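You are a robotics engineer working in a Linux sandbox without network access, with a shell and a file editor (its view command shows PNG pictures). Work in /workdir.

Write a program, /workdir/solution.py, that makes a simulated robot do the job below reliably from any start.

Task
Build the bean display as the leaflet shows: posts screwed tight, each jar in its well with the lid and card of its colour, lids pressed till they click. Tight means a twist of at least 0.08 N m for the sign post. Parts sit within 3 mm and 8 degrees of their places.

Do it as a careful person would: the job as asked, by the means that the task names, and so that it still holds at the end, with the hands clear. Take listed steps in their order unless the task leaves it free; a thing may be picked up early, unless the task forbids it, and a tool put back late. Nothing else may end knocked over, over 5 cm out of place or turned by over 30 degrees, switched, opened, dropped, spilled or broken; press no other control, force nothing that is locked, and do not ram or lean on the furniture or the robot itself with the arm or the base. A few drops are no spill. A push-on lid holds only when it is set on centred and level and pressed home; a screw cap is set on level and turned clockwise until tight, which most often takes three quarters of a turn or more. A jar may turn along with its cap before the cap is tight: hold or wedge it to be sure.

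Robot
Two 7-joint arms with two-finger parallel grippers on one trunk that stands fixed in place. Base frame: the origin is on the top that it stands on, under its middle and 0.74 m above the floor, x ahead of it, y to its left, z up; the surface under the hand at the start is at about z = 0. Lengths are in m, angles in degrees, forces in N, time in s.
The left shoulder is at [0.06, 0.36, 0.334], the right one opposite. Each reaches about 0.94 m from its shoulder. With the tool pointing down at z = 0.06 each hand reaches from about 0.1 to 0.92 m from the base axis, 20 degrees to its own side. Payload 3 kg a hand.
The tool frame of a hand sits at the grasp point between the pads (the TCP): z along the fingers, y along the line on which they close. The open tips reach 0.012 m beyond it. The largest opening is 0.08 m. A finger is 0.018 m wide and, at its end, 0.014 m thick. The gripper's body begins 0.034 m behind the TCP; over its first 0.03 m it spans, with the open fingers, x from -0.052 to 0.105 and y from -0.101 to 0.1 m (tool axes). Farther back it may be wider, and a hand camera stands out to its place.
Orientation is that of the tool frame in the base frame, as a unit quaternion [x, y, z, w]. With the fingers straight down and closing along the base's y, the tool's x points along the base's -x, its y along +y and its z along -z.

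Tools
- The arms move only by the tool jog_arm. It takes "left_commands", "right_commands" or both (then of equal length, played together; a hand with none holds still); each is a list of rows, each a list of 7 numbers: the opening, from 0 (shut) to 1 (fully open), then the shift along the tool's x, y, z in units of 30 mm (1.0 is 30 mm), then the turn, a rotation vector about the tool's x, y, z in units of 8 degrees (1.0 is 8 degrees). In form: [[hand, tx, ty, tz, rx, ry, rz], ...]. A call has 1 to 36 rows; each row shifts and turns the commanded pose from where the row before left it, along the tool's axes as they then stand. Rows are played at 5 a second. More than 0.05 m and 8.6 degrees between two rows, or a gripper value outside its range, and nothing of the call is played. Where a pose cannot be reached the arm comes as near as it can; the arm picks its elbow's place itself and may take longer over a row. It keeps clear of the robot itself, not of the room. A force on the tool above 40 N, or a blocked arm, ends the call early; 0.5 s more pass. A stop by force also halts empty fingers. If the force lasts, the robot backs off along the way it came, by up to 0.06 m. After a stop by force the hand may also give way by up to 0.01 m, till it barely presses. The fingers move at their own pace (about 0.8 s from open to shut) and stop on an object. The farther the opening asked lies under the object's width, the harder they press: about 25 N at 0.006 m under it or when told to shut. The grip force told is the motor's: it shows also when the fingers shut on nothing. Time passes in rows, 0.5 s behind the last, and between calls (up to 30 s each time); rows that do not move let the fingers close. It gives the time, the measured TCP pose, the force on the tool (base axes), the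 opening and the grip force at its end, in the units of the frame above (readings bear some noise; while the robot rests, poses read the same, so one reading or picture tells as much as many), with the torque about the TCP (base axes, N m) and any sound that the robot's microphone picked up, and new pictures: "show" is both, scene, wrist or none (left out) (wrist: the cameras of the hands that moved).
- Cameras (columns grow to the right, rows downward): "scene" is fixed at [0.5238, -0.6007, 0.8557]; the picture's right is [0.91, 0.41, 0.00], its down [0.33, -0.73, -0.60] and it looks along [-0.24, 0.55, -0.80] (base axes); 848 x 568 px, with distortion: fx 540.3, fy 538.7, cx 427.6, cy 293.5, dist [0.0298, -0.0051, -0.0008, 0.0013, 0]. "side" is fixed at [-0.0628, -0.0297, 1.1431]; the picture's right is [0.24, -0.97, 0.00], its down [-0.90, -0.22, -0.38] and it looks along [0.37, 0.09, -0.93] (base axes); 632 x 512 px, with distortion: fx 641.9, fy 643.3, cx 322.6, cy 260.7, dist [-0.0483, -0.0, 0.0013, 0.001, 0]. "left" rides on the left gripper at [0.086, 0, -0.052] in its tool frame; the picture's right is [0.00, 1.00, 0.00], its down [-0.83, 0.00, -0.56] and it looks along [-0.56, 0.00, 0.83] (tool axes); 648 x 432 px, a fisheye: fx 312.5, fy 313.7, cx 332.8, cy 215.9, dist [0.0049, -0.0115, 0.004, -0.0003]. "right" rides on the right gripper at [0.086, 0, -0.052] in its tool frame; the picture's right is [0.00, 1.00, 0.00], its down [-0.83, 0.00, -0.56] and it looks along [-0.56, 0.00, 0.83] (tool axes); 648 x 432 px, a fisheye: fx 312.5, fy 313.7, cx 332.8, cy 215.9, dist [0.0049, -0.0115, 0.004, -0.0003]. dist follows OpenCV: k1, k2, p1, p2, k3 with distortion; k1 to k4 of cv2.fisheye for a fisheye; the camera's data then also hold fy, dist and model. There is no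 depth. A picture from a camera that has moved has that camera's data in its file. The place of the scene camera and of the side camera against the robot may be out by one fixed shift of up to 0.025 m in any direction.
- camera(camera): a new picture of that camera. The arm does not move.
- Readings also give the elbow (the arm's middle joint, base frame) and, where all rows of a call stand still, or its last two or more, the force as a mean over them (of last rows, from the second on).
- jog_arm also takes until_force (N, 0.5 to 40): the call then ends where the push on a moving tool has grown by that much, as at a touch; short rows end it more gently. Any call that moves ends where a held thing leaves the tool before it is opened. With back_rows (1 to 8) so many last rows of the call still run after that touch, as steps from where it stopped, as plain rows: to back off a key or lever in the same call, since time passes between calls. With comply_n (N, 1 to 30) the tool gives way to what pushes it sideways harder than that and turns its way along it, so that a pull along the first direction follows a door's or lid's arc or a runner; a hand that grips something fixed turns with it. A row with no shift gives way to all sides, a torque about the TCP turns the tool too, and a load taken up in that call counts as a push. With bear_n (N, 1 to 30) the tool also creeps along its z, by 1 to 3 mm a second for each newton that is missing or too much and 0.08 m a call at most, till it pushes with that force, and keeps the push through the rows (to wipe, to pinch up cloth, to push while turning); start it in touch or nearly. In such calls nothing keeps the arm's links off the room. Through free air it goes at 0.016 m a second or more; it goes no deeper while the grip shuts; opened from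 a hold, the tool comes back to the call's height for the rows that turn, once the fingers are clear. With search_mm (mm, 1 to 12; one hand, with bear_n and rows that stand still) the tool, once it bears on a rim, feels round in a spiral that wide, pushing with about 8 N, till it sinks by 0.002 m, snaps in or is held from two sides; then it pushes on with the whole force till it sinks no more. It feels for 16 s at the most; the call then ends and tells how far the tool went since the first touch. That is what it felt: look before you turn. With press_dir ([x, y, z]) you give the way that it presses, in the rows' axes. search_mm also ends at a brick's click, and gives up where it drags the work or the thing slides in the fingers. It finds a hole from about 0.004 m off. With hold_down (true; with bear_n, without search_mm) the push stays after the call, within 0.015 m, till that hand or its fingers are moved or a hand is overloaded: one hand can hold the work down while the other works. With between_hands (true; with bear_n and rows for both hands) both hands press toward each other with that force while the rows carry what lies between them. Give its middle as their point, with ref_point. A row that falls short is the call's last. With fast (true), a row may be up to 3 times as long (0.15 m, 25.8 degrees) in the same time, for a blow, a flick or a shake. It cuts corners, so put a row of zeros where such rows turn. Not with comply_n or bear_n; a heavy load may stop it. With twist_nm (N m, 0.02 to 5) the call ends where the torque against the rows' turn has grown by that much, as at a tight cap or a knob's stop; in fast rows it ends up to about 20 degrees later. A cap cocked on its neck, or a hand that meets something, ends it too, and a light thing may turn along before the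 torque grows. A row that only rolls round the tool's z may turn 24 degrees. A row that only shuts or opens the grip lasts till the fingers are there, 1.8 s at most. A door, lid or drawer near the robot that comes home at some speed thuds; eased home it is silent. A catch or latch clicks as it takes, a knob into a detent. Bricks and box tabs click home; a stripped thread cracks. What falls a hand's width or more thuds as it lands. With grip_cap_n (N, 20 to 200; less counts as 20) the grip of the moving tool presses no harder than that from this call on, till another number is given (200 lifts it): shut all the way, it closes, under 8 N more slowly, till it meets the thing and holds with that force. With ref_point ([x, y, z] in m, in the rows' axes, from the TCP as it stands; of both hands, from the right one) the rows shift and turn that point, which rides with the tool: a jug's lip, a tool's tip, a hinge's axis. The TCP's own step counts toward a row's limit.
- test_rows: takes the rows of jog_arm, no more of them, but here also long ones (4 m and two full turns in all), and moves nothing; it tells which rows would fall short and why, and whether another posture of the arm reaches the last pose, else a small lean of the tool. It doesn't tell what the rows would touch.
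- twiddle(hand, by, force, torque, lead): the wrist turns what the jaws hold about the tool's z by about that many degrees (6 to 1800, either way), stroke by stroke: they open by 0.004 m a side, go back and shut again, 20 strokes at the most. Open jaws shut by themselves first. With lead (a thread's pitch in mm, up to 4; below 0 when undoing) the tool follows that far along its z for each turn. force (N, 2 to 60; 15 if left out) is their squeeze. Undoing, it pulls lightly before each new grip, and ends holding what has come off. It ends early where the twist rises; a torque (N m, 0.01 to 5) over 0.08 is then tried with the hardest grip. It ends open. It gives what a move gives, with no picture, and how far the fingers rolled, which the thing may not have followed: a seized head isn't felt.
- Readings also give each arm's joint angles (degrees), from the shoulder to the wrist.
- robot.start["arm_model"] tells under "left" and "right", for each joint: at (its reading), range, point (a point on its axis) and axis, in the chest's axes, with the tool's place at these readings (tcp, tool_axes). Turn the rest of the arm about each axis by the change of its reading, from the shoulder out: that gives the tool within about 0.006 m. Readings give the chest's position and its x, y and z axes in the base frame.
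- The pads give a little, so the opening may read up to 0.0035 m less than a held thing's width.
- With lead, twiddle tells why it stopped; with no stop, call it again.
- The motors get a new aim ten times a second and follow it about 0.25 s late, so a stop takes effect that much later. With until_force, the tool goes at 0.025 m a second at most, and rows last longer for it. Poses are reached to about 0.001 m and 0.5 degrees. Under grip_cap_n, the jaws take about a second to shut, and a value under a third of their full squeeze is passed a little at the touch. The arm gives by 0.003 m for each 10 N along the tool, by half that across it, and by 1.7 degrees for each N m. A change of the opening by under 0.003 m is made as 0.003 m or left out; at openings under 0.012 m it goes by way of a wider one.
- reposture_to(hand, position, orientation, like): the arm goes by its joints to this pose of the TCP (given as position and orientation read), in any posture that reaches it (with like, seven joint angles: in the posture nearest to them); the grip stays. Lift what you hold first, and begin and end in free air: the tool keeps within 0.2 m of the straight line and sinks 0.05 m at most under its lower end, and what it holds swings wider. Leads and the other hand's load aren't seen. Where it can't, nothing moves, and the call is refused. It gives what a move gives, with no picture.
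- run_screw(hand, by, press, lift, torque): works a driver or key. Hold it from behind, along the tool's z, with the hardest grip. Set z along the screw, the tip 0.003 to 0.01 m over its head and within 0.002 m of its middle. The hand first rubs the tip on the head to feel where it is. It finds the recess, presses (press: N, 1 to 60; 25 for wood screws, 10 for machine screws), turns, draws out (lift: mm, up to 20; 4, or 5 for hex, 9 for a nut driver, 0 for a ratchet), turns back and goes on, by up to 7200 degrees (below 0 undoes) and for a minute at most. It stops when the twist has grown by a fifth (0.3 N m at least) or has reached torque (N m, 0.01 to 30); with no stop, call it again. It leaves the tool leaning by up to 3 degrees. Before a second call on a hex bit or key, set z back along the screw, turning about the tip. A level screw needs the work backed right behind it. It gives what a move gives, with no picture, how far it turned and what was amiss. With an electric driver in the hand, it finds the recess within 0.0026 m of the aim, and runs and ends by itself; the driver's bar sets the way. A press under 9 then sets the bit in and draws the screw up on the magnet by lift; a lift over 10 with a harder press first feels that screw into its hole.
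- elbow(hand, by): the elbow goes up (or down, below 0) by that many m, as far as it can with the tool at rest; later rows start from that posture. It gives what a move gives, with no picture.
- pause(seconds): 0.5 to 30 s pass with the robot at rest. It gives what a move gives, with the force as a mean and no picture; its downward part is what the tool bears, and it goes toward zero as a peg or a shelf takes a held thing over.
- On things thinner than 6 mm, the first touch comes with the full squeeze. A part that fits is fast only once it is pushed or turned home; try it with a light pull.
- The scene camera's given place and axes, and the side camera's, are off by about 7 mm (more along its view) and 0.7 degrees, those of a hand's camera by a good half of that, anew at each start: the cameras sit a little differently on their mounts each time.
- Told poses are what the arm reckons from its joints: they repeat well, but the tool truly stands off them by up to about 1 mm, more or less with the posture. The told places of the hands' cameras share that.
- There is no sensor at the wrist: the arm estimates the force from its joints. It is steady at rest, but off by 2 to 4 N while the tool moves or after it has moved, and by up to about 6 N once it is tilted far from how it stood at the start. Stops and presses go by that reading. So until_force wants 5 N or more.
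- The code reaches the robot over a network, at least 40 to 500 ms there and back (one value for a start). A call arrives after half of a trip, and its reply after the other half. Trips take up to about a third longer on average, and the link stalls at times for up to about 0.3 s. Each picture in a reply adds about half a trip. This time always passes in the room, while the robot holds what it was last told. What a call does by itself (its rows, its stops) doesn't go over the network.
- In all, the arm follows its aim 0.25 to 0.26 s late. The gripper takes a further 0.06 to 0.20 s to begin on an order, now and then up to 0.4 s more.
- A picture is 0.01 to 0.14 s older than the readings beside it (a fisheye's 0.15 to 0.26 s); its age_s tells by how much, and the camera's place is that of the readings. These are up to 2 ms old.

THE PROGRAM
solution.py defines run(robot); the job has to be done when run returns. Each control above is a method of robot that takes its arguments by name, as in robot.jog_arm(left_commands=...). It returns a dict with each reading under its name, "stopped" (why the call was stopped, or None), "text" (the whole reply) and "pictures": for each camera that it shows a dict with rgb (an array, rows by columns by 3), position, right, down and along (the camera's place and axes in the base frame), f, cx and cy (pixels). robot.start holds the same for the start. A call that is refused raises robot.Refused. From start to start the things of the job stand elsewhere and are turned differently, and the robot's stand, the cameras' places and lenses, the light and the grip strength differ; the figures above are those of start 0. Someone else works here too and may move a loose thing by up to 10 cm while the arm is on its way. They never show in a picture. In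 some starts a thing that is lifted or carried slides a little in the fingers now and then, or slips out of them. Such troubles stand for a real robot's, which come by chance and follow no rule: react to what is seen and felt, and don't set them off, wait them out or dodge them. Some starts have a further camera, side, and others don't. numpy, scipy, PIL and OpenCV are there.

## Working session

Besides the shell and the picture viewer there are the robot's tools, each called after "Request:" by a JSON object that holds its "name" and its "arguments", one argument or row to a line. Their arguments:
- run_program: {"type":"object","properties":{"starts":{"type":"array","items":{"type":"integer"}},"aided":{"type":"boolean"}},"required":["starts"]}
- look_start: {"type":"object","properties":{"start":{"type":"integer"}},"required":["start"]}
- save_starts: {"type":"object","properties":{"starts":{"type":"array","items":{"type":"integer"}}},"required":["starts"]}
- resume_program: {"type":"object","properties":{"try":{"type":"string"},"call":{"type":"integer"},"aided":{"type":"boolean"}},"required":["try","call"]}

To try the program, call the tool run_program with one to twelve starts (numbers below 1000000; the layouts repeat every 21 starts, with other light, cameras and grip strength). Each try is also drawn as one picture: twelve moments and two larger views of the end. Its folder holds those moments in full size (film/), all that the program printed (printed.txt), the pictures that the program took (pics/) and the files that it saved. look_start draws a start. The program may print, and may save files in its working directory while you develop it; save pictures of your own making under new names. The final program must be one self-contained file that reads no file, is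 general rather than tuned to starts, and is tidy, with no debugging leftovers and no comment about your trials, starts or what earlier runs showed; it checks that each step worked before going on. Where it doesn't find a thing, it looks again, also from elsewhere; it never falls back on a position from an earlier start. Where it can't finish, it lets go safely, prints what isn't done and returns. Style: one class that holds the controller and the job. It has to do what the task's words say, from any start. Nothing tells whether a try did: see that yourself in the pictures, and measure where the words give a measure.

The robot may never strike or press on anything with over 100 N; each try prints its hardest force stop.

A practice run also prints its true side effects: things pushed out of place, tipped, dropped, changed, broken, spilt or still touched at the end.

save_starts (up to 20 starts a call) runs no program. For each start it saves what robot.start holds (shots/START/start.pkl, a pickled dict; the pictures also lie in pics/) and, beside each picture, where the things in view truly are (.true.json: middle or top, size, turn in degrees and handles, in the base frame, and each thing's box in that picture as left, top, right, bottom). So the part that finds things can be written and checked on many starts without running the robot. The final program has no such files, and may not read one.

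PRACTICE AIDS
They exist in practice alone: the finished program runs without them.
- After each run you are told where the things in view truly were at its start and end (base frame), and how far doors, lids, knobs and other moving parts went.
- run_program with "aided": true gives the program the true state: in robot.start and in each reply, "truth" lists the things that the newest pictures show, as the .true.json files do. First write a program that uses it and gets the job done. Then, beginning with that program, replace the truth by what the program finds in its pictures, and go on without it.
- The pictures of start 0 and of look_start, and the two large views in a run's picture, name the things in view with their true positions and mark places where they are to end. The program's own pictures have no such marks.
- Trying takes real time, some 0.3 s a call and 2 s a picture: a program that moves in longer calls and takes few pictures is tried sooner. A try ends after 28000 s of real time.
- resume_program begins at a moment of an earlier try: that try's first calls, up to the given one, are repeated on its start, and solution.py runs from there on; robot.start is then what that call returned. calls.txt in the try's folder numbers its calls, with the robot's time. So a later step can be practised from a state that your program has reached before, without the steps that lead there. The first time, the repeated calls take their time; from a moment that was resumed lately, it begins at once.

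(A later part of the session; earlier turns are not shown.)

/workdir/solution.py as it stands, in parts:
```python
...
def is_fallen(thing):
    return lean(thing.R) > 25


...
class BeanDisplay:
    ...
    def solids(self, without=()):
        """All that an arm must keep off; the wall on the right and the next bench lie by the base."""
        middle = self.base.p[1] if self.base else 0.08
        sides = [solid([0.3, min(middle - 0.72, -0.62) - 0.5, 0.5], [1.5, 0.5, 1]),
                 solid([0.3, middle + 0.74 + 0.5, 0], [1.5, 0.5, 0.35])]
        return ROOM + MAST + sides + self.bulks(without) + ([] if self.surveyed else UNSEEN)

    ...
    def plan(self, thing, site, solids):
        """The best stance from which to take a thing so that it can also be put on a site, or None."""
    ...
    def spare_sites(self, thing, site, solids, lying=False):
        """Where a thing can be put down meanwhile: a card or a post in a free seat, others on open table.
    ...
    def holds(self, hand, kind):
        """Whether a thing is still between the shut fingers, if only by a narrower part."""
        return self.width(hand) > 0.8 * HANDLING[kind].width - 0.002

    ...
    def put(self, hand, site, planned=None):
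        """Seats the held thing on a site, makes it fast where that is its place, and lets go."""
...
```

```bash
cd /workdir && cat dev_035/p5_plan.py dev_035/p6_handle.py
```

```text
    # ------------------------------------------------------------------------------------ planning

    def stances(self, hand, thing, grips, play, solids):
        """For each of some equally wide grips, the easiest way, if any, for a hand to come straight down to a thing."""
        how, arm = HANDLING[thing.kind], self.arms[hand]
        p, R = (np.concatenate(column) for column in zip(*(tool_at(thing, grip, how.turns) for grip in grips)))
        rise = (how.depth + RISE) * UP
        balls = hand_balls(hand, max(grips[0].width + play, NARROWEST))
        clear, cost = np.flatnonzero((R[:, 2] @ balls[:, :3].T - balls[:, 3]).min(1) + p[:, 2] > 0), np.zeros(len(p))
        centres = balls[:, :3] @ np.swapaxes(R[clear], 1, 2) + p[clear, None]
        near = [body for body in solids + FEET if distance_to(body, p[0]) < 0.25]
        for body in sorted(near, key=lambda body: distance_to(body, p[0])):
            gap = np.min([gap_to([body], centres + share * rise, balls[:, 3], 0.02)
                          for share in (0, 0.15, 0.4, 0.7, 1)], 0)
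            cost[clear] += 3 * (1 - gap / 0.02) ** 4 * (body is not ROOM[0])
            clear, centres = clear[gap > 0.001], centres[gap > 0.001]
            if not len(clear):
                return []
        p, R = p[clear], R[clear]
        above, effort = self.postures_for(hand, p + rise, R, solids)
        below, reached = solve_arm(arm, above, p, R, 12, ease=False)
        reached &= self.arm_gap(hand, below, solids, False) > 0
        middle = middle_of(thing)
        unseen = hidden(middle, p + rise + R @ CAMERA_AT, [body for body in near if distance_to(body, middle) > 0.005])
        cost = (cost[clear] + np.where(reached, (effort + strain(arm, below)) / 2, np.inf) + unseen
                + np.linalg.norm(above - self.joints(hand), axis=1) / 500
                + sum(6 * np.exp(-((above - tried) ** 2).sum(1) / 40 ** 2) for tried in self.balked[hand]))
        best = {clear[i] // len(how.turns): i for i in np.argsort(-cost) if np.isfinite(cost[i])}
        return [Record(hand=hand, grip=grips[number], turn=how.turns[clear[i] % len(how.turns)], above=above[i],
                       below=below[i], play=play, cost=cost[i]) for number, i in best.items()]

    def putting_stances(self, hand, site, grips, solids):
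        released = altered(site, p=site.p + CARD_SLIDE * (site.kind == "card") * UP)
        return self.stances(hand, released, grips, RELEASE_PLAY, solids)

    def plan(self, thing, site, solids):
        """The best stance from which to take a thing so that it can also be put on a site, or None."""
        play, plans = APPROACH_PLAY / (1 + (root(thing) is self.base)), []
        for grips in batches(grips_for(thing.kind) + (rescue_grips(thing.kind) if is_fallen(thing) else [])):
            for hand in HANDS if all(plan.cost > 2 * min(grips[0].cost, 2.5) + 2 for plan in plans) else ():
                takes = self.stances(hand, thing, grips, play, solids + bulk_of(thing))
                puts = takes and self.putting_stances(hand, site, [take.grip for take in takes], solids)
                plans += [altered(take, cost=take.grip.cost + take.cost + put.cost, site=site, put=put)
                          for take in takes for put in puts if put.grip is take.grip]
        return min(plans, key=lambda plan: plan.cost, default=None)

    def easiest_stance(self, thing, grips, solids):
        """The best stance of either hand from which to grip a thing where it is, or None."""
        stances = [stance for hand in HANDS
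                   for stance in self.stances(hand, thing, grips, APPROACH_PLAY, solids + bulk_of(thing))]
        return min(stances, key=lambda stance: stance.cost + stance.grip.cost, default=None)

    def standing_on(self, site):
        return [thing for thing in self.all_of(site.kind) if np.linalg.norm(thing.p - site.p) < 0.012]

    def open_spots(self, thing, R, solids, count):
        """The roomiest sites on the table for a thing that is turned so."""
        spots = np.mgrid[0.12:0.56:0.02, -0.48:0.49:0.02, :1].reshape(3, -1).T + self.base.p * EY
        balls, pattern = balls_of(thing.kind), laid(thing, np.zeros(3), R)
        room = gap_to(solids[1:] + FEET, spots[:, None] + pattern.p + balls[:, :3] @ R.T, balls[:, 3], 0.09)
        chosen = []
        for i in np.argsort(0.1 * np.linalg.norm(spots - [0.38, self.base.p[1], 0], axis=1) - room):
            if room[i] > 0.015 and len(chosen) < count and all(np.linalg.norm(spots[i] - p) > 0.1 for p in chosen):
                chosen.append(spots[i])
        return [part(thing.kind, p + pattern.p, R, thing.colour) for p in chosen]

    def spare_sites(self, thing, site, solids, lying=False):
        """Where a thing can be put down meanwhile: a card or a post in a free seat, others on open table.

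        The sites on which it would lie, if it may, come last.
        """
        if thing.kind in ("card", "post"):
            spares = [altered(other) for other in self.sites + self.berths
                      if other.kind == thing.kind and other is not site and not self.standing_on(other)]
        else:
            spares = self.open_spots(thing, midway([thing], thing.R[:, 1])[1], solids, 5)
        for turn in (0, 180, 90, 270, 45, 225, 135, 315) if lying and thing.kind != "card" else ():
            spares += self.open_spots(thing, spin(UP, turn) @ spin(EY, 90), solids, 2)
        return spares

    def relay(self, thing, site, solids, later, limit=np.inf, lying=False):
        """A plan that takes a thing to a spare site from which, among the later solids, it can go on."""
        for spare in self.spare_sites(thing, site, solids + later[1:], lying):
            plan = self.plan(thing, spare, solids)
            onward = plan and plan.cost < limit and (
                self.plan(spare, site, later) or is_fallen(spare) and self.relay(spare, site, later, later))
            if onward and onward.cost < limit:
                return plan
        return None

    # ------------------------------------------------------------------------------- keeping track

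    def screens(self, thing):
        """The solids that may hide a thing."""
        return self.bulks([thing]) + [piece for other in self.in_hands() if other is not thing
                                      for piece in bulk_of(other, 0.001)]

    def sight(self, views, thing, freedom, error):
        """A copy of a known thing, fitted to views in which it may be off by so much."""
        return fit(views, thing, freedom, error, self.screens(thing))

    def sight_askew(self, views, thing, hand, site):
        """A copy of a thing over or in a site, under a hand, fitted though it may have slid and tipped.

        It counts as having done so only where the pictures speak against the pose that it should have.
        """
        solids, (tcp, axes) = self.screens(thing), self.pose(hand)
        pivot, play = (tcp, 0.2) if thing is self.held[hand] else (middle_of(thing), 1.5)
        lever = np.linalg.norm(OUTLINES[thing.kind].point @ thing.R.T + thing.p - pivot, axis=1).max()

        def fitted(guess, slack):
            freedom = pivoting(guess, pivot, 0.001 * np.vstack([axes.T, slack * UP]),
                               axes.T * [[play], [max(slack, play)], [play]])
            return fit(views, guess, freedom, 0.003 + 0.001 * slack, solids)

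        plain = fitted(thing, 1)
        if (1 - plain.match) * plain.samples < 8:
            return plain
        tips = spin(axes[:, 1], min(np.degrees(0.011 / lever), 20) * np.arange(-3, 4))
        fits = [fitted(altered(thing, p=pivot + tip @ (thing.p - pivot) - slide * UP, R=tip @ thing.R), 5)
                for slide in SLIDES if thing.p[2] - slide > site.p[2] - 0.006 for tip in tips]
        askew = fitted(max((seen for seen in fits if seen.p[2] > site.p[2] - 0.004), key=support, default=plain), 2)
        return askew if askew.match > plain.match + 0.08 and support(askew) > support(plain) + 4 else plain

    def displace(self, thing, p, R):
        """Puts a thing at a new pose, with what it sits on and all else that sits there or is to."""
        origin, turn, bottom = thing.p, spin(UP, heading(R) - heading(thing.R)), root(thing)
        for other in self.things + self.sites + self.berths:
            if root(other) is bottom:
                other.p, other.R = p + turn @ (other.p - origin), turn @ other.R

    def track_base(self, view):
        """Follows the base, which is loose; False if the view shows that it is not where it was."""
        seen = self.sight([view], self.base, free(0.0015, 0.0015, 0, 0, 0, 0.4), 0.003)
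        if seen.match > 0.5 and seen.cover > 0.06:
            self.displace(self.base, seen.p, seen.R)
        return seen.match > 0.3 or seen.cover < 0.1

    def observe(self, hand, things):
        """Both hands' views of what is under one of them; none if the base is not where it was."""
        across, own = self.watch(hand, things), self.look(hand)
        if not self.track_base(own):
            return []
        return [own, self.register(across)] if across else [own]

    def refind_base(self):
        """Finds the base anew, with all that stands on it, after it was moved."""
        p, R, views = self.base.p, self.base.R, []
        for hand in 2 * [hand for hand in HANDS if self.held[hand] is None]:
            view = self.look_at(hand, p + BASE_TOP * UP, 0.34, views)
            if view:
                views.append(view)
                rough = find_bar(views, "base", "wood", BASE_HALF, BASE_TOP)
                self.displace(self.base, rough.p, rough.R)
                seen = self.sight(views, self.base, sliding(self.base, 0.008), 0.014)
                if seen.match > 0.6 and seen.cover > 0.35:
                    return self.displace(self.base, seen.p, seen.R)
                self.displace(self.base, p, R)
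        raise RuntimeError("the base was lost")

    def recognise(self, views, thing):
        """Whether the views show a thing where it was, in a free seat or anywhere else; notes its pose."""
        was, solids = altered(thing), self.bulks([thing])
        seats = [seat for seat in self.sites + self.berths if seat.kind == thing.kind and not self.standing_on(seat)]
        for seat in [was, *seats]:
            settle(thing, seat)
            if self.confirms(views, thing) and certainty(thing) > 0.5:
                return True
        settle(thing, was)
        known = self.bulks([thing, self.base, *self.all_of("holder"), *self.all_of("rack")])

        def surest(poses):
            return max((seen for seen in poses if certainty(seen) > 0.5 and seen.cover > 1.2 and all(
                distance_to(body, middle_of(seen)) > 0 for body in known)), key=certainty, default=None)

        seen = surest(search(views, thing.kind, thing.colour, solids))
        if not seen or seen.match < 0.75:
            fallen = len(views) > 2 and surest(search_fallen(views, thing, solids, known))
            seen = fallen if not seen or len(views) < 3 or fallen and fallen.match > seen.match + 0.1 else seen
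        seen = seen and right_way_up(views, seen, was, solids)
        if seen and thing.host is not None and root(thing) is not self.base and lean(seen.R) < 1:
            self.displace(thing, seen.p, seen.R)
        elif seen:
            settle(thing, seen)
        return bool(seen)

    def relocate(self, thing):
        """Finds a thing anew, first round where it was, and then whatever it may have knocked aside."""
        middle = middle_of(thing) if thing.host else thing.p * [1, 1, 0] + 0.03 * UP
        hands = sorted(HANDS, key=lambda hand: np.linalg.norm(self.pose(hand)[0] - middle))
        for distances in ((0.26, 0.33, 0.3), (0.36, 0.22, 0.28)):
            views = []
            close = ([self.look_at(hand, middle, distance, views)] for hand in hands for distance in distances)
            for more in itertools.chain(close, self.sweep()):
                views += [view for view in more if view]
                if len(views) > 1 and any(more) and self.recognise(views[-8:], thing):
                    return self.review(views[-8:], thing)
        raise RuntimeError(f"a {thing.kind} was lost")

    def review(self, views, found):
        """Looks for the other loose parts where the views show that they no longer stand."""
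        for thing in self.things:
            if thing.kind in STEPS and thing is not found and root(thing) is not self.base:
                seen = self.sight(views, thing, sliding(thing, 0.002), 0.003)
                if seen.match < 0.4 and seen.cover > 1.2:
                    self.recognise(views, thing)

    def confirms(self, views, thing):
        """Whether the views show a thing about where it is thought to be; if so, its place is brought up to date."""
        seen = self.sight(views, thing, sliding(thing, 0.003), 0.005)
        if seen.match > 0.45 and seen.cover > 0.15:
            thing.p, thing.R = seen.p, seen.R
        thing.match, thing.cover = seen.match, seen.cover
        return seen.match > 0.45 and seen.cover > 0.15

    def holds(self, hand, kind):
        """Whether a thing is still between the shut fingers, if only by a narrower part."""
        return self.width(hand) > 0.8 * HANDLING[kind].width - 0.002

    def sight_load(self, hand, views, site):
        """Measures how a held thing sits between the fingers; returns by how much it had moved in them."""
        thing, (tcp, axes) = self.held[hand], self.pose(hand)
        seen, before = self.sight_askew(views, thing, hand, site), thing.grip
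        if seen.match > 0.4:
            thing.grip = altered(before, p=(seen.p - tcp) @ axes, R=axes.T @ seen.R)
        self.in_hands()
        return apart(thing.grip, before)

    # ----------------------------------------------------------------------- taking and letting go

    def descend(self, thing, stance):
        """Goes down from above a thing to its grip; back up, and False, if something is in the way."""
        hand, (p, R) = stance.hand, tool_at(thing, stance.grip, stance.turn)
        if not self.move(hand, p + 0.03 * UP, R, step=0.012, until_force=10)["stopped"]:
            self.move(hand, p, R, step=0.004, until_force=9)
        arrived = np.linalg.norm(self.pose(hand)[0] - p) < 0.003
        if not arrived:
            self.rise(hand, thing.kind)
        return arrived

    def reach(self, thing, stance):
        """Brings the open fingers round a thing; False if it isn't there or they don't get there."""
        hand, self.stance = stance.hand, stance
        self.set_opening(hand, max(stance.grip.width + stance.play, NARROWEST))
        if self.travel(hand, stance.above):
            views = [self.look(hand)]
            if not self.confirms(views, thing):
                views += filter(None, [self.watch(hand, [thing])])
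                if not self.confirms(views, thing) and thing.cover > 0.3:
                    return False
            if self.descend(thing, stance):
                return True
        self.balked[hand].append(stance.above)
        return False

    def take(self, thing, stance):
        """Grips a thing and lifts it; False if it was not caught."""
        hand = stance.hand
        if not self.reach(thing, stance):
            return False
        opening = self.opening[hand]
        self.set_opening(hand, 0, rows=2)
        if abs(self.width(hand) - stance.grip.width + 0.0005) < 0.0025:
            tcp, axes = self.pose(hand)
            thing.grip = altered(stance.grip, p=np.where(EY, stance.grip.p, (thing.p - tcp) @ axes))
            thing.origin = altered(thing, origin=None)
            self.held[hand], thing.sunk, thing.host = thing, 0.0, None
        else:
            self.set_opening(hand, opening)
        self.rise(hand, thing.kind)
        return self.held[hand] is not None

    def rise(self, hand, kind):
        steps = [0.004] * 5 + [(HANDLING[kind].depth + RISE - 0.02) / 6] * 6
        self.jog(hand, [(step * UP @ self.aim[hand][1], np.zeros(3)) for step in steps])

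    def let_go(self, hand):
        thing = self.held[hand]
        self.in_hands()
        self.held[hand] = None
        self.set_opening(hand, max(thing.grip.width + RELEASE_PLAY, NARROWEST), rows=2)
        self.rise(hand, thing.kind)

    # ------------------------------------------------------------------------------------- seating

    def bear(self, hand, force, **options):
        """Presses straight down and takes the load off again; returns the height that the tool sank to."""
        down = -UP @ self.pose(hand)[1]
        self.stand(hand, 12, bear_n=force, press_dir=down.tolist(), **options)
        height = self.pose(hand)[0][2]
        for _ in range(2):
            self.jog(hand, [(-down * GIVE * max(self.push(hand)[2], 0), np.zeros(3))])
            self.aim[hand] = self.pose(hand)
        return height

    def take_aim(self, hand, site, planned):
        """Brings the held thing over a site; returns the tool's pose that seats it, or None."""
        thing, how = self.held[hand], HANDLING[site.kind]
        for _ in range(4):
            stances = self.putting_stances(hand, site, [thing.grip], self.solids())
            stances += [planned] if planned and apart(thing.grip, planned.grip) < SLID else []
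            stances = stances or self.putting_stances(hand, altered(site, p=site.p + how.short * UP), [thing.grip],
                                                      self.solids())
            if not stances or not self.holds(hand, thing.kind):
                break
            stance = self.stance = stances[0]
            if not self.travel(hand, stance.above):
                self.balked[hand].append(stance.above)
                continue
            p, R = tool_at(site, thing.grip, stance.turn)
            self.move(hand, p + (how.depth + HOVER) * UP, R, step=0.012, until_force=10)
            views = self.observe(hand, [*self.in_hands(), site])
            if not self.holds(hand, thing.kind):
                break
            if views and self.sight_load(hand, views, site) < SLID:
                return tool_at(self.centred(site, views), thing.grip, stance.turn)
            self.rise(hand, thing.kind)
            if not views:
                self.refind_base()
        return None

    def centred(self, site, views):
        """A site as it lies on its jar or its pin, which have some play."""
        if site.host is None or site.host.kind not in ("jar", "post"):
            return site
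        host = site.host.thing
        shown = altered(host, kind="pin") if host.kind == "post" else host
        seen = fit(views, shown, sliding(host, 0.001), 0.003, self.screens(host))
        return altered(site, p=np.r_[(seen if seen.match > 0.5 and seen.cover > 0.3 else host).p[:2], site.p[2]])

    def lower(self, hand, site, p, R):
        """Lowers the held thing into its seat, feeling round where it is caught; whether it got in."""
        how = HANDLING[site.kind]
        end = p + CARD_SLIDE * UP if site.kind == "card" else p - 0.002 * UP
        enough = max(end[2], p[2]) + how.short
        for peck in PECKS if site.kind == "post" else PECKS[:1]:
            aside = midway([site], R[:, 1])[1] @ peck
            self.move(hand, p + aside + (how.depth + 0.003) * UP, R, step=0.004, until_force=12)
            if not self.holds(hand, site.kind):
                return False
            touched = self.move(hand, end + aside, R, step=0.0015, until_force=7)["stopped"]
            height = self.pose(hand)[0][2]
            if height < enough or not touched or not self.holds(hand, site.kind):
                break
        if height > enough and touched and site.kind != "post" and site.host and self.holds(hand, site.kind):
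            height = self.bear(hand, 8, search_mm=3)
            if site.kind == "card" and height < end[2]:
                self.move(hand, np.r_[self.aim[hand][0][:2], end[2]], step=0.003)
        return height < enough and self.holds(hand, site.kind)

    def seen_in(self, hand, site):
        """Whether the pictures, too, have the held thing in its seat."""
        views = self.observe(hand, [*self.in_hands(), site])
        if views:
            self.sight_load(hand, views, site)
        return is_in(self.held[hand], site)

    def screw(self, hand):
        """Turns the post between the fingers until it is tight; whether it is."""
        self.give_way(self.mate(hand), self.joints(hand))
        start, rolled, tight = self.pose(hand)[0], 0.0, False
        for force, torque in ((20, 1.2), (20, 1.2), (60, 1.05), (60, 1.05)):
            reply = self.call("twiddle", hand=hand, by=1.25 * THREAD_TURN - min(rolled, THREAD_TURN), force=force,
                              torque=torque * TIGHT, lead=THREAD_PITCH)
            self.aim[hand], self.opening[hand] = self.pose(hand), self.width(hand)
            rolled += reply.get("fingers rolled", 0)
            tight = "torque asked" in str(reply["stopped"])
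            if tight and rolled > 0.9 * THREAD_TURN:
                break
            self.move(hand, np.r_[start[:2], self.aim[hand][0][2]])
        if tight:
            self.call("twiddle", hand=hand, by=40, force=20, torque=1.6 * TIGHT)
            self.aim[hand], self.opening[hand] = self.pose(hand), self.width(hand)
        return tight

    def snapped(self):
        return "snap" in self.heard or "click" in self.heard

    def click(self, hand):
        """Presses the held lid harder and harder until it is heard to snap on; whether it was."""
        for force in CLICK_FORCES:
            self.bear(hand, force)
            if self.snapped():
                return True
        return False

    def press_home(self, hand, card):
        """Pushes a card down with the shut fingertips, as near its middle as they can get; whether it is home."""
        self.set_opening(hand, 0)
        R = self.aim[hand][1]
        tip = R @ [-0.009 * np.sign(R[2, 0].round(1)), 0, 0.012]
        shifts = np.array([0, 1, -1, 2, -2, 3, -3, 4, -4]) * 0.006
        goals = card.p + 2 * CARD_HALF[2] * UP - tip + shifts[:, None] * card.R[:, 1]
        gaps = np.min([self.hand_gap(self.load_balls(hand), goals + rise * UP, np.tile(R, (len(goals), 1, 1)),
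                                     self.solids([card])) for rise in (0, 0.015, 0.03, 0.05)], 0)
        goal = goals[np.argmax(np.minimum(gaps, 0.003) - 0.01 * np.abs(shifts))]
        self.move(hand, np.r_[goal[:2], self.aim[hand][0][2]], until_force=10)
        self.move(hand, goal + 0.016 * UP, step=0.012, until_force=10)
        touched = self.move(hand, goal - 0.004 * UP, step=0.0012, until_force=6)["stopped"]
        height = self.pose(hand)[0][2]
        if touched and height > goal[2] + 0.002:
            height = self.bear(hand, 14)
        self.rise(hand, "card")
        return bool(touched) and height < goal[2] + 0.0025

    def put(self, hand, site, planned=None):
        """Seats the held thing on a site, makes it fast where that is its place, and lets go."""
        thing, self.heard = self.held[hand], ""
        final = any(site is other for other in self.sites)
        for _ in range(4):
            aim = self.take_aim(hand, site, planned)
            if aim is None:
                return False
            seated = self.lower(hand, site, *aim) and self.seen_in(hand, site)
            if final and site.kind == "lid":
                seated = self.snapped() or seated and self.click(hand)
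            if seated:
                if final and site.kind == "post" and apart(thing.grip, grips_for("post")[0]) < SLID:
                    site.tight = self.screw(hand)
                self.let_go(hand)
                settle(thing, site)
                thing.parked = not final and thing.kind == "post" and site.host is not None
                return True
            self.rise(hand, site.kind)
        self.balked[hand].append(self.stance.above)
        return False
```

```bash
cd /workdir && cat dev_035/p7_job.py dev_035/p9_run.py; cat dev/e_all.py; cat dev/build.sh dev/ev.sh
```

```text
    # ------------------------------------------------------------------------------------- the job

    def lay_out(self):
        """The sites of all the parts, in the leaflet's order."""
        def site(kind, colour, host, x, y, z):
            return altered(part(kind, self.base.p + self.base.R @ [x, y, z], self.base.R, colour),
                           host=host, thing=None, tight=False)

        stations, ends, floor = list(zip(self.order, STATIONS)), (HOLE_Y, -HOLE_Y), BASE_TOP - WELL_DEPTH
        posts = [site("post", None, self.base, HOLE_X, y, BASE_TOP) for y in ends]
        jars = [site("jar", colour, self.base, WELL_X, y, floor) for colour, y in stations]
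        lids = [site("lid", jar.colour, jar, WELL_X, y, floor + JAR_HEIGHT - LID_DEPTH)
                for jar, y in zip(jars, STATIONS)]
        cards = [site("card", colour, self.base, SLOT_X, y, BASE_TOP - SLOT_DEPTH) for colour, y in stations]
        finials = [site("finial", None, post, HOLE_X, y, BASE_TOP + WOOD + PIN - FINIAL_DEPTH)
                   for post, y in zip(posts, ends)]
        self.sites = [*posts, *jars, *lids, *cards, site("sign", None, self.base, HOLE_X, 0, BASE_TOP + WOOD), *finials]

    def open_sites(self, kind):
        return [site for site in self.sites if site.kind == kind and site.thing is None]

    def parts_for(self, site):
        """The parts that may go to a site: of its colour, not yet built in, and with no other in the way."""
        return [thing for thing in self.all_of(site.kind) if thing.colour == site.colour
                and not any(other.thing is thing for other in self.sites)
                and all(other is thing and not thing.parked for other in self.standing_on(site))]

    def built_before(self, kind, shift):
        """The solids that the display will have when a kind's turn comes, if the base is shifted so."""
        built = [self.base, *(site for site in self.sites if site.kind in STEPS[:STEPS.index(kind)])]
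        return [piece for site in built for piece in bulk_of(altered(site, p=site.p + shift))]

    def clear_ahead(self, shift):
        """Moves parts that the growing display would hem in to open table."""
        for kind in ("lid", "sign", "finial"):
            gone = [thing for thing in self.things if thing.kind in STEPS[:STEPS.index(kind)]]
            for thing in self.all_of(kind):
                later = self.solids(gone + [thing]) + self.built_before(kind, shift)
                site = next(site for site in self.sites if (site.kind, site.colour) == (kind, thing.colour))
                if not any(self.easiest_stance(thing, grips, later)
                           for grips in (grips_for(kind)[:3], grips_for(kind)[3:])):
                    for _ in range(3):
                        plan = self.relay(thing, altered(site, p=site.p + shift), self.solids([thing]), later)
                        if plan is None or self.carry_out(thing, plan):
                            break

    def slides(self, host, point, length):
        """The shifts of the rack or the base that take a point away from the robot, and how cramped each leaves it."""
        shifts, balls = length * spin(UP, [0, 30, -30, 55, -55]) @ off_robot(point), balls_of(host.kind)
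        others = self.bulks([thing for thing in self.things if root(thing) is host])
        room = gap_to(others, (host.p + shifts)[:, None] + balls[:, :3] @ host.R.T, balls[:, 3], 0.008)
        return shifts, 1 - room / 0.008

    def drag(self, hand, host, shift):
        """Slides the rack or the base, which the fingers have hold of."""
        start = self.pose(hand)[0]
        self.move(hand, self.aim[hand][0] + shift, step=0.004, until_force=24 if host is self.base else 14)
        self.displace(host, host.p + (self.pose(hand)[0] - start) * [1, 1, 0], host.R)

    def slot_cost(self, slot, shift):
        """How hard it would be to put a card in its slot, with some room to spare, if the base were shifted so."""
        shift = shift - 0.003 * off_robot(slot.p)
        solids = self.solids(self.things) + self.built_before("card", shift)
        for grips in (grips_for("card")[:20], grips_for("card")[20:]):
            costs = [stance.cost + stance.grip.cost for hand in HANDS
                     for stance in self.putting_stances(hand, altered(slot, p=slot.p + shift), grips, solids)]
            if costs:
                return min(costs)
        return np.inf

    def slide_base(self, jar, shift):
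        """Slides the empty base, with the fingers in a jar's well."""
        stances = [stance for hand in HANDS for stance in self.stances(
            hand, altered(jar, kind="well"), grips_for("well")[:1], 0, self.solids([self.base]))]
        for stance in sorted(stances, key=lambda stance: stance.cost):
            if self.travel(stance.hand, stance.above):
                self.set_opening(stance.hand, HANDLING["well"].width)
                if self.track_base(self.look(stance.hand)) and self.descend(altered(jar, kind="well"), stance):
                    self.drag(stance.hand, self.base, shift)
                    self.rise(stance.hand, "well")
                return self.refind_base()

    def make_room(self):
        """Slides the base off where the robot itself keeps the hands from a slot, and clears its surroundings."""
        still, origin, slots = np.zeros(3), self.base.p, self.open_sites("card")
        for jar, slot in 2 * list(zip(self.open_sites("jar"), slots)):
            length = min(SHIFT, MOST_SHIFT - np.linalg.norm(self.base.p - origin))
            if length > 0.01 and self.slot_cost(slot, still) > AWKWARD_SLOT:
                shifts, cramped = self.slides(self.base, slot.p, length)
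                costs = cramped + [max(self.slot_cost(other, shift) for other in slots) for shift in shifts]
                self.clear_ahead(shifts[costs.argmin()])
                self.slide_base(jar, shifts[costs.argmin()])
        self.clear_ahead(still)

    def slide_rack(self):
        """Where the robot itself keeps the hands from a card, slides the rack off by another card."""
        pairs = [(card, site) for site in self.open_sites("card") for card in self.parts_for(site)]
        stuck = [card for card, site in pairs if not (
            self.plan(card, site, self.solids([card])) or self.relay(card, site, *2 * [self.solids([card])]))]
        handles = [(card, self.easiest_stance(card, grips_for("card"), self.solids([card])))
                   for card, _ in pairs if stuck and card.host is stuck[0].host]
        for card, stance in sorted((pair for pair in handles if pair[1]), key=lambda pair: pair[1].cost):
            if self.reach(card, stance):
                hand, opening = stance.hand, self.opening[stance.hand]
                self.set_opening(hand, 0, rows=2)
                shifts, cramped = self.slides(card.host, stuck[0].p, SHIFT)
                self.drag(hand, card.host, shifts[cramped.argmin()])
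                self.set_opening(hand, opening, rows=2)
                self.rise(hand, "card")
                return

    def choose(self, sites):
        """The part to move next and its plan. The hardest goes first, while there are free seats for a relay."""
        plans = [[(thing, plan) for thing in self.parts_for(site)
                  if (plan := self.plan(thing, site, self.solids([thing])))] for site in sites]
        least = [min((plan.cost for _, plan in pairs), default=np.inf) for pairs in plans]
        for i in np.argsort(least)[::-1]:
            for thing in self.parts_for(sites[i]) if least[i] > AWKWARD_PLAN else ():
                solids = self.solids([thing])
                plan = self.relay(thing, sites[i], solids, solids, least[i] - 1, is_fallen(thing) and not plans[i])
                if plan:
                    return thing, plan
        direct = [pair for pairs in plans for pair in pairs]

        def cost(pair):
            thing, plan = pair
            rivals = [other for rival, other in direct if rival is not thing and other.site is not plan.site]
            rest = min((other.cost for other in rivals), default=50) if thing.colour is None else -2 * plan.cost
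            return plan.cost + rest - 100 * (root(thing) is self.base)

        return min(direct, key=cost, default=None)

    def stow(self, hand, plan):
        """Puts the held thing back, or else down wherever its grip allows."""
        thing = self.held[hand]
        places = [(thing.origin, plan)] if lean(thing.origin.R) < 3 else []
        places += [(spare, None) for spare in self.spare_sites(thing, plan.site, self.solids(), is_fallen(thing.origin))]
        return any(self.holds(hand, thing.kind) and self.put(hand, *place) for place in places)

    def carry_out(self, thing, plan):
        """Takes a thing to the plan's site; where that fails, puts it down or finds out where it now is."""
        hand = plan.hand
        if self.take(thing, plan) and self.put(hand, plan.site, plan.put):
            return True
        if self.held[hand] is not None and self.stow(hand, plan):
            self.balked[hand].append(plan.above)
            return False
        if self.held[hand] is not None:
            if self.holds(hand, thing.kind):
                raise RuntimeError(f"a {thing.kind} could be neither seated nor put down")
            self.in_hands()
            self.held[hand], thing.p = None, thing.p * [1, 1, 0]
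        self.relocate(thing)
        return False

    def tighten(self, post, site):
        """Grips a post that stands in its hole from straight above, and screws it tight."""
        for _ in range(3):
            stance = not site.tight and self.easiest_stance(post, grips_for("post")[:1], self.solids([post]))
            if stance and self.reach(post, stance):
                site.tight = self.screw(stance.hand)
                self.rise(stance.hand, "post")
                self.track_base(self.look(stance.hand))
        if not site.tight:
            raise RuntimeError("a post could not be screwed tight")

    def finish(self, thing, site, hand):
        """Checks a part that was just let go on its site, and screws or presses it home; whether it is."""
        views = self.observe(hand, [thing])
        seen = views and self.sight_askew(views, thing, hand, site)
        if not views:
            self.refind_base()
        if not (seen and seen.match > 0.45 and seen.cover > 0.15):
            self.relocate(thing)
            seen, views = thing, []
        if not is_in(seen, site):
            thing.p, thing.R = seen.p, seen.R
            return False
        if site.kind == "post":
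            self.tighten(thing, site)
        if site.kind == "card":
            home, high = (self.sight(views, altered(thing, p=site.p + lift * UP), sliding(thing, 0.001), 0.002)
                          for lift in (0, CARD_SLIDE))
            if seen.p[2] > site.p[2] + 0.0015 or support(home) < support(high) + 5:
                return self.travel(hand, self.stance.above) and self.press_home(hand, thing)
        return True

    def do_step(self, kind):
        """Builds in all the parts of one kind."""
        for _ in range(14):
            sites = self.open_sites(kind)
            choice = sites and self.choose(sites)
            if not choice:
                break
            thing, plan = choice
            if (self.carry_out(thing, plan) and any(plan.site is site for site in sites)
                    and self.finish(thing, plan.site, plan.hand)):
                plan.site.thing = thing
        if self.open_sites(kind):
            raise RuntimeError(f"no way was found to seat each {kind}")

    def assemble(self):
        for kind in STEPS:
            if kind == "card":
                self.slide_rack()
            self.do_step(kind)

    def withdraw(self):
        """Sets down what a hand still holds, and takes both hands away from the work."""
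        for hand, thing in self.held.items():
            if thing is not None:
                for site in [thing.origin, *self.spare_sites(thing, None, self.solids())]:
                    stances = self.putting_stances(hand, site, [thing.grip], self.solids())
                    if stances and self.travel(hand, stances[0].above):
                        break
                self.move(hand, self.aim[hand][0] * [1, 1, 0], step=0.01, until_force=7)
                self.let_go(hand)
        for hand in 2 * HANDS:
            self.give_way(hand, self.joints(self.mate(hand)))

    def build(self):
        try:
            self.survey()
            self.lay_out()
            self.make_room()
            self.assemble()
            print("The display is built.")
        except (RuntimeError, self.robot.Refused) as trouble:
            undone = [f"{site.colour or 'a'} {site.kind}" for site in self.sites if site.thing is None]
            print(f"Stopped, as {trouble}. Not built in: {', '.join(undone) or 'all parts'}.")
        self.withdraw()


def run(robot):
    BeanDisplay(robot).build()
def run(robot):
    def f(b):
        try:
            if not b.surveyed:
                b.survey();ckpt(b,'survey');print(b.order,[(mm(m[:3]),m[3:]) for m in b.mount.values()])
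                for t in b.things: print(nm(t),mm(t.p),round(heading(t.R),1),round(t.match,2),round(t.cover,1))
            if not b.sites: b.lay_out()
            if b.open_sites('post'): b.make_room()
            b.assemble()
            ckpt(b,'end');print('DONE')
        finally:
            b.withdraw()
    guarded(robot,f)
#!/bin/bash
# build.sh [experiment.py]  (experiment gets dev/e_head.py in front)
cd /workdir; cat dev/p[0-8]_*.py > dev/main.py
if [ -n "$1" ]; then cat dev/main.py dev/e_head.py dev/e_lib.py $1 > solution.py; else cat dev/main.py dev/p9_*.py > solution.py 2>/dev/null; fi
python3 -m py_compile solution.py
#!/bin/bash
# notable events of runs
for d in "$@"; do echo "## $d"; awk '/== /{split($0,a,"== ");split(a[2],b," \\[");cur=b[1]} /STOW|RELOCATE|FOUND|FAILED|FALSE|NOT SEEN|REFUSED|SHORT|REFIND|lower False|press_home False|Error|heard (thud|crack|knock)|above 40|blocked|exceeded/{print cur":"substr($0,1,130)} /(take_aim|seen_in|finish) v/{s=$0;sub(/.* d\[/,"",s);sub(/\].*/,"",s);split(s,v," ");if(v[1]^2+v[2]^2+v[3]^2>12)print cur":"substr($0,6,120)}' runs/$d/log.txt | uniq; done
```

```bash
cd /workdir && python3 - <<'E'
p='dev/p7_job.py'
s=open(p).read()
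old="""        places += [(spare, None) for spare in self.spare_sites(thing, plan.site, self.solids(), is_fallen(thing.origin))]
        return any(self.holds(hand, thing.kind) and self.put(hand, *place) for place in places)
"""
new="""        spares = self.spare_sites(thing, plan.site, self.solids(), is_fallen(thing.origin))
        places += [(spare, None) for spare in spares]
        return any(self.holds(hand, thing.kind) and self.put(hand, *place) for place in places)
"""
assert old in s
open(p,'w').write(s.replace(old,new))
E
dev/build.sh && awk 'length>120' solution.py | wc -l; dev/build.sh dev/e_all.py; cat dev/e_head.py dev/e_lib.py; df -h /workdir | tail -1
```

```text
0


import pickle, sys, traceback, time, base64, zlib
np.set_printoptions(precision=2,suppress=True,linewidth=200)
def mm(v): return (np.array(v)*1000).round(1)
def nm(t): return f"{t.colour or ''} {t.kind}".strip()
def rd(b,h,tag=''): print(f'  [{b.n}]',tag,'tcp',mm(b.pose(h)[0]),'F',b.push(h),'w',b.width(h),'grip',b.readings[h+'_grasp_force'])
class Logged(BeanDisplay):
    def __init__(s,robot):
        super().__init__(robot);s.shots=[];s.n=0;s.cks=0
    def call(s,control,**a):
        try: r=super().call(control,**a)
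        except s.robot.Refused as e:
            print(f'   [{s.n}] REFUSED {control}',a.get('hand'),np.array(a.get('like',[])).round(),np.array(a.get('position',[])));raise
        s.n+=1
        if r.get('stopped'):
            h=a.get('hand') or ('left' if 'left_commands' in a else 'right')
            print(f'   [{s.n}] {control}',h,r['stopped'].split(';')[0].replace('the force on the tool changed by as much as was asked','FORCE'),mm(s.pose(h)[0]),s.push(h))
        if r.get('heard'): print(f'   [{s.n}] heard',r['heard'])
        if 'search_mm' in a or control=='twiddle': print('      ',{k:v for k,v in r.items() if not k.startswith(('left','right','chest','pictures','text','arm_model','truth','stopped'))})
        return r
    def jog(s,hand,rows,**o):
        p,R=s.aim[hand]
        for shift,turn in rows: p,R=p+R@shift,R@turn_matrix(turn)
        r=super().jog(hand,rows,**o);q,S=s.pose(hand)
        if not r['stopped'] and 'bear_n' not in o and sys._getframe(1).f_code.co_name!='bear' and (np.linalg.norm(q-p)>.003 or np.linalg.norm(turn_vector(S@R.T))>1.5):
            print(f'   [{s.n}] SHORT',hand,'by',mm(q-p),turn_vector(S@R.T),'at',mm(q),'q',s.joints(hand),'|',[l for l in r['text'].split('\n') if not l.startswith(('left_','right_','chest','clock')) and 'joints allow' not in l])
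        return r
    def look(s,hand):
        v=super().look(hand);r=s.readings
        pic={**r['pictures'][hand],'rgb':None}
        s.in_hands()
        s.shots.append(dict(tag=str(s.n),cam=hand,pic=pic,read={k:x for k,x in r.items() if k not in('pictures','truth','arm_model')},truth=r.get('truth'),things=pickle.dumps(s.things),held={h:(None if t is None else [i for i,u in enumerate(s.things) if u is t][0]) for h,t in s.held.items()}))
        return v
    def sight(s,views,thing,*a):
        t=super().sight(views,thing,*a);who=sys._getframe(1).f_code.co_name
        if who!='track_base' or t.match<.7 or np.linalg.norm(t.p-thing.p)>.001: print(f'      #{len(s.shots)-1} {who} {nm(thing)} m{t.match:.2f} c{t.cover:.2f} d{mm(t.p-thing.p)} r{turn_vector(t.R@thing.R.T)}')
        return t
    def sight_askew(s,views,thing,*a):
        t=super().sight_askew(views,thing,*a);f=sys._getframe(1);who=f.f_code.co_name
        if who=='sight_load': who=f.f_back.f_code.co_name
        c=t.p+t.R[:,2]*{'post':.072,'jar':.031,'lid':.0075,'card':.023,'sign':.0225,'finial':.013}[t.kind];e=''
        T=[u for sh in s.shots[-len(views):] for u in sh['truth'] or [] if u['name'].split()[-1]==t.kind and np.linalg.norm(u['centre']-c)<.04]
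        if T: u=min(T,key=lambda u:np.linalg.norm(u['centre']-c));e=f' TRUE{mm(u["centre"]-c)} t{u["tilt"]}'
        print(f'      #{len(s.shots)-1} {who} v{len(views)} m{t.match:.2f} c{t.cover:.2f} d{mm(middle_of(t)-middle_of(thing))} r{np.linalg.norm(turn_vector(t.R@thing.R.T)):.1f} lean{lean(t.R):.1f}{e}')
        return t
    def seen_in(s,hand,site):
        r=super().seen_in(hand,site)
        if not r: print('   NOT SEEN IN',mm(middle_of(s.held[hand])-middle_of(site)))
        return r
    def finish(s,*a):
        r=super().finish(*a)
        if not r: print('   FINISH FALSE')
        return r
    def stow(s,*a):
        print('   STOW');return super().stow(*a)
    def carry_out(s,thing,plan,*a):
        ckpt(s)
        print(f'== {nm(thing)} {mm(thing.p)} -> {mm(plan.site.p)} {plan.hand} pitch {-np.degrees(np.arcsin(-plan.grip.R[0,2])):.0f} grip {mm(-plan.grip.R.T@plan.grip.p)} cost {plan.cost:.1f} t={s.readings["clock"]:.0f} cpu={time.process_time():.0f}')
        r=super().carry_out(thing,plan,*a)
        if not r: print('   CARRY_OUT FAILED')
        return r
    drops={}
    def fumble(s,hand,when):
        t=s.held[hand]
        if t is not None and s.drops.get(t.kind,[None])[:1]==[when]:
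            s.drops[t.kind].pop(0);print('   TEST DROP',nm(t),when,mm(s.pose(hand)[0]))
            s.set_opening(hand,HANDLING[t.kind].width+.008,rows=2);s.set_opening(hand,0,rows=2);return True
    def take(s,thing,stance):
        r=super().take(thing,stance)
        if not r: print('   NOT CAUGHT')
        if r: s.fumble(stance.hand,'rise')
        return r
    def hop(s,hand,*a):
        r=super().hop(hand,*a)
        return r and not s.fumble(hand,'hop')
    def lower(s,hand,site,p,R):
        r=super().lower(hand,site,p,R);print(f'   [{s.n}] lower',r,'off',mm(s.pose(hand)[0]-p),'F',s.push(hand),'w',s.width(hand));return r
    def bear(s,hand,force,**o):
        p=s.pose(hand)[0];r=super().bear(hand,force,**o);print(f'   [{s.n}] bear',force,o,'sank',mm(r-p[2]),'went',mm(s.pose(hand)[0]-p),'F',s.push(hand));return r
    def press_home(s,hand,card):
        r=super().press_home(hand,card);print('   press_home',r,'top',mm(card.p[2]+.046));return r
    def relocate(s,thing):
        p=thing.p;print('   RELOCATE',nm(thing));super().relocate(thing);print('   FOUND',mm(thing.p-p),'lean',lean(thing.R).round(),round(thing.match,2))
    def drag(s,hand,host,point):
        p=host.p;super().drag(hand,host,point);print(f'   [{s.n}] DRAG',host.kind,mm(host.p-p),s.push(hand))
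    def refind_base(s):
        p,h=s.base.p,heading(s.base.R);super().refind_base();print('   REFIND BASE',mm(s.base.p-p),heading(s.base.R)-h)
    def travel(s,hand,goal,*a):
        r=super().travel(hand,goal,*a)
        if not r: print('   TRAVEL FAILED',hand,a,goal.round(),'from',s.joints(hand).round(),'mate',s.joints(s.mate(hand)).round())
        return r
    def tr(b,card):
        c=middle_of(card);T=[u for u in b.readings.get('truth') or [] if u['name'].endswith('card')]
        if T: u=min(T,key=lambda u:np.linalg.norm(u['centre']-c));return f'TRUE{mm(u["centre"]-c)}'
    def shove(s,card):
        ckpt(s);print('SHOVE from',mm(middle_of(card)),bearing(card.R).round(),'tilt',np.degrees(np.arccos(min(1,abs(card.R[2,0])))).round(),s.tr(card));super().shove(card)
    def scoop(s,card):
        ckpt(s);print('SCOOP from',mm(middle_of(card)),bearing(card.R).round(),s.tr(card));super().scoop(card)
    def stroke(s,face,*a):
        r=super().stroke(face,*a);st,p,R=r;p0,R0=tool_at(face,st.grip,st.turn)
        print('  stroke',st.hand,'pitch',round(180-lean(R)),'by',mm(p-p0),'turn',heading(R@R0.T).round(),'cost',round(st.cost,1),'cpu',round(time.process_time()));return r
    def state(s): return dict(things=s.things,mount=s.mount,grey=s.grey,order=s.order)
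    def dump(s):
        pickle.dump(dict(shots=s.shots[:60],**s.state()),open('data.pkl','wb'))
        for i in range(60,len(s.shots),60): pickle.dump(s.shots[i:i+60],open(f'more_{i:04d}.pkl','wb'))
def ckpt(b,name=None):
    d={k:v for k,v in b.__dict__.items() if k not in('robot','shots','readings')}
    d['readings']={k:v for k,v in b.readings.items() if k not in('pictures','truth','arm_model')}
    pickle.dump((b.n,d),open(f'ck_{name or b.n}.pkl','wb'));print('-- ckpt',name or b.n,end=' ')
def restore(robot,blob):
    n,d=pickle.loads(zlib.decompress(base64.b64decode(blob)))
    b=Logged.__new__(Logged);b.balked={h:[] for h in HANDS};b.__dict__.update(d);b.robot=robot;b.shots=[];b.n=n;return b
def guarded(robot,f):
    out=sys.stdout;sys.stdout=open('log.txt','w',buffering=1);t0=time.process_time()
    b=restore(robot,STATE) if 'STATE' in globals() else Logged(robot)
    try: f(b)
    except Exception:
        traceback.print_exc(file=sys.stdout);print(traceback.format_exc().strip().split('\n')[-1],file=out)
    b.dump();sys.stdout=out;print(len(b.shots),'pics;',b.n,'calls; cpu',round(time.process_time()-t0),'clock',b.readings['clock'],'MB',__import__('resource').getrusage(0).ru_maxrss//1024)

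/dev/vda        252G  5.3G   76G   7% /
```

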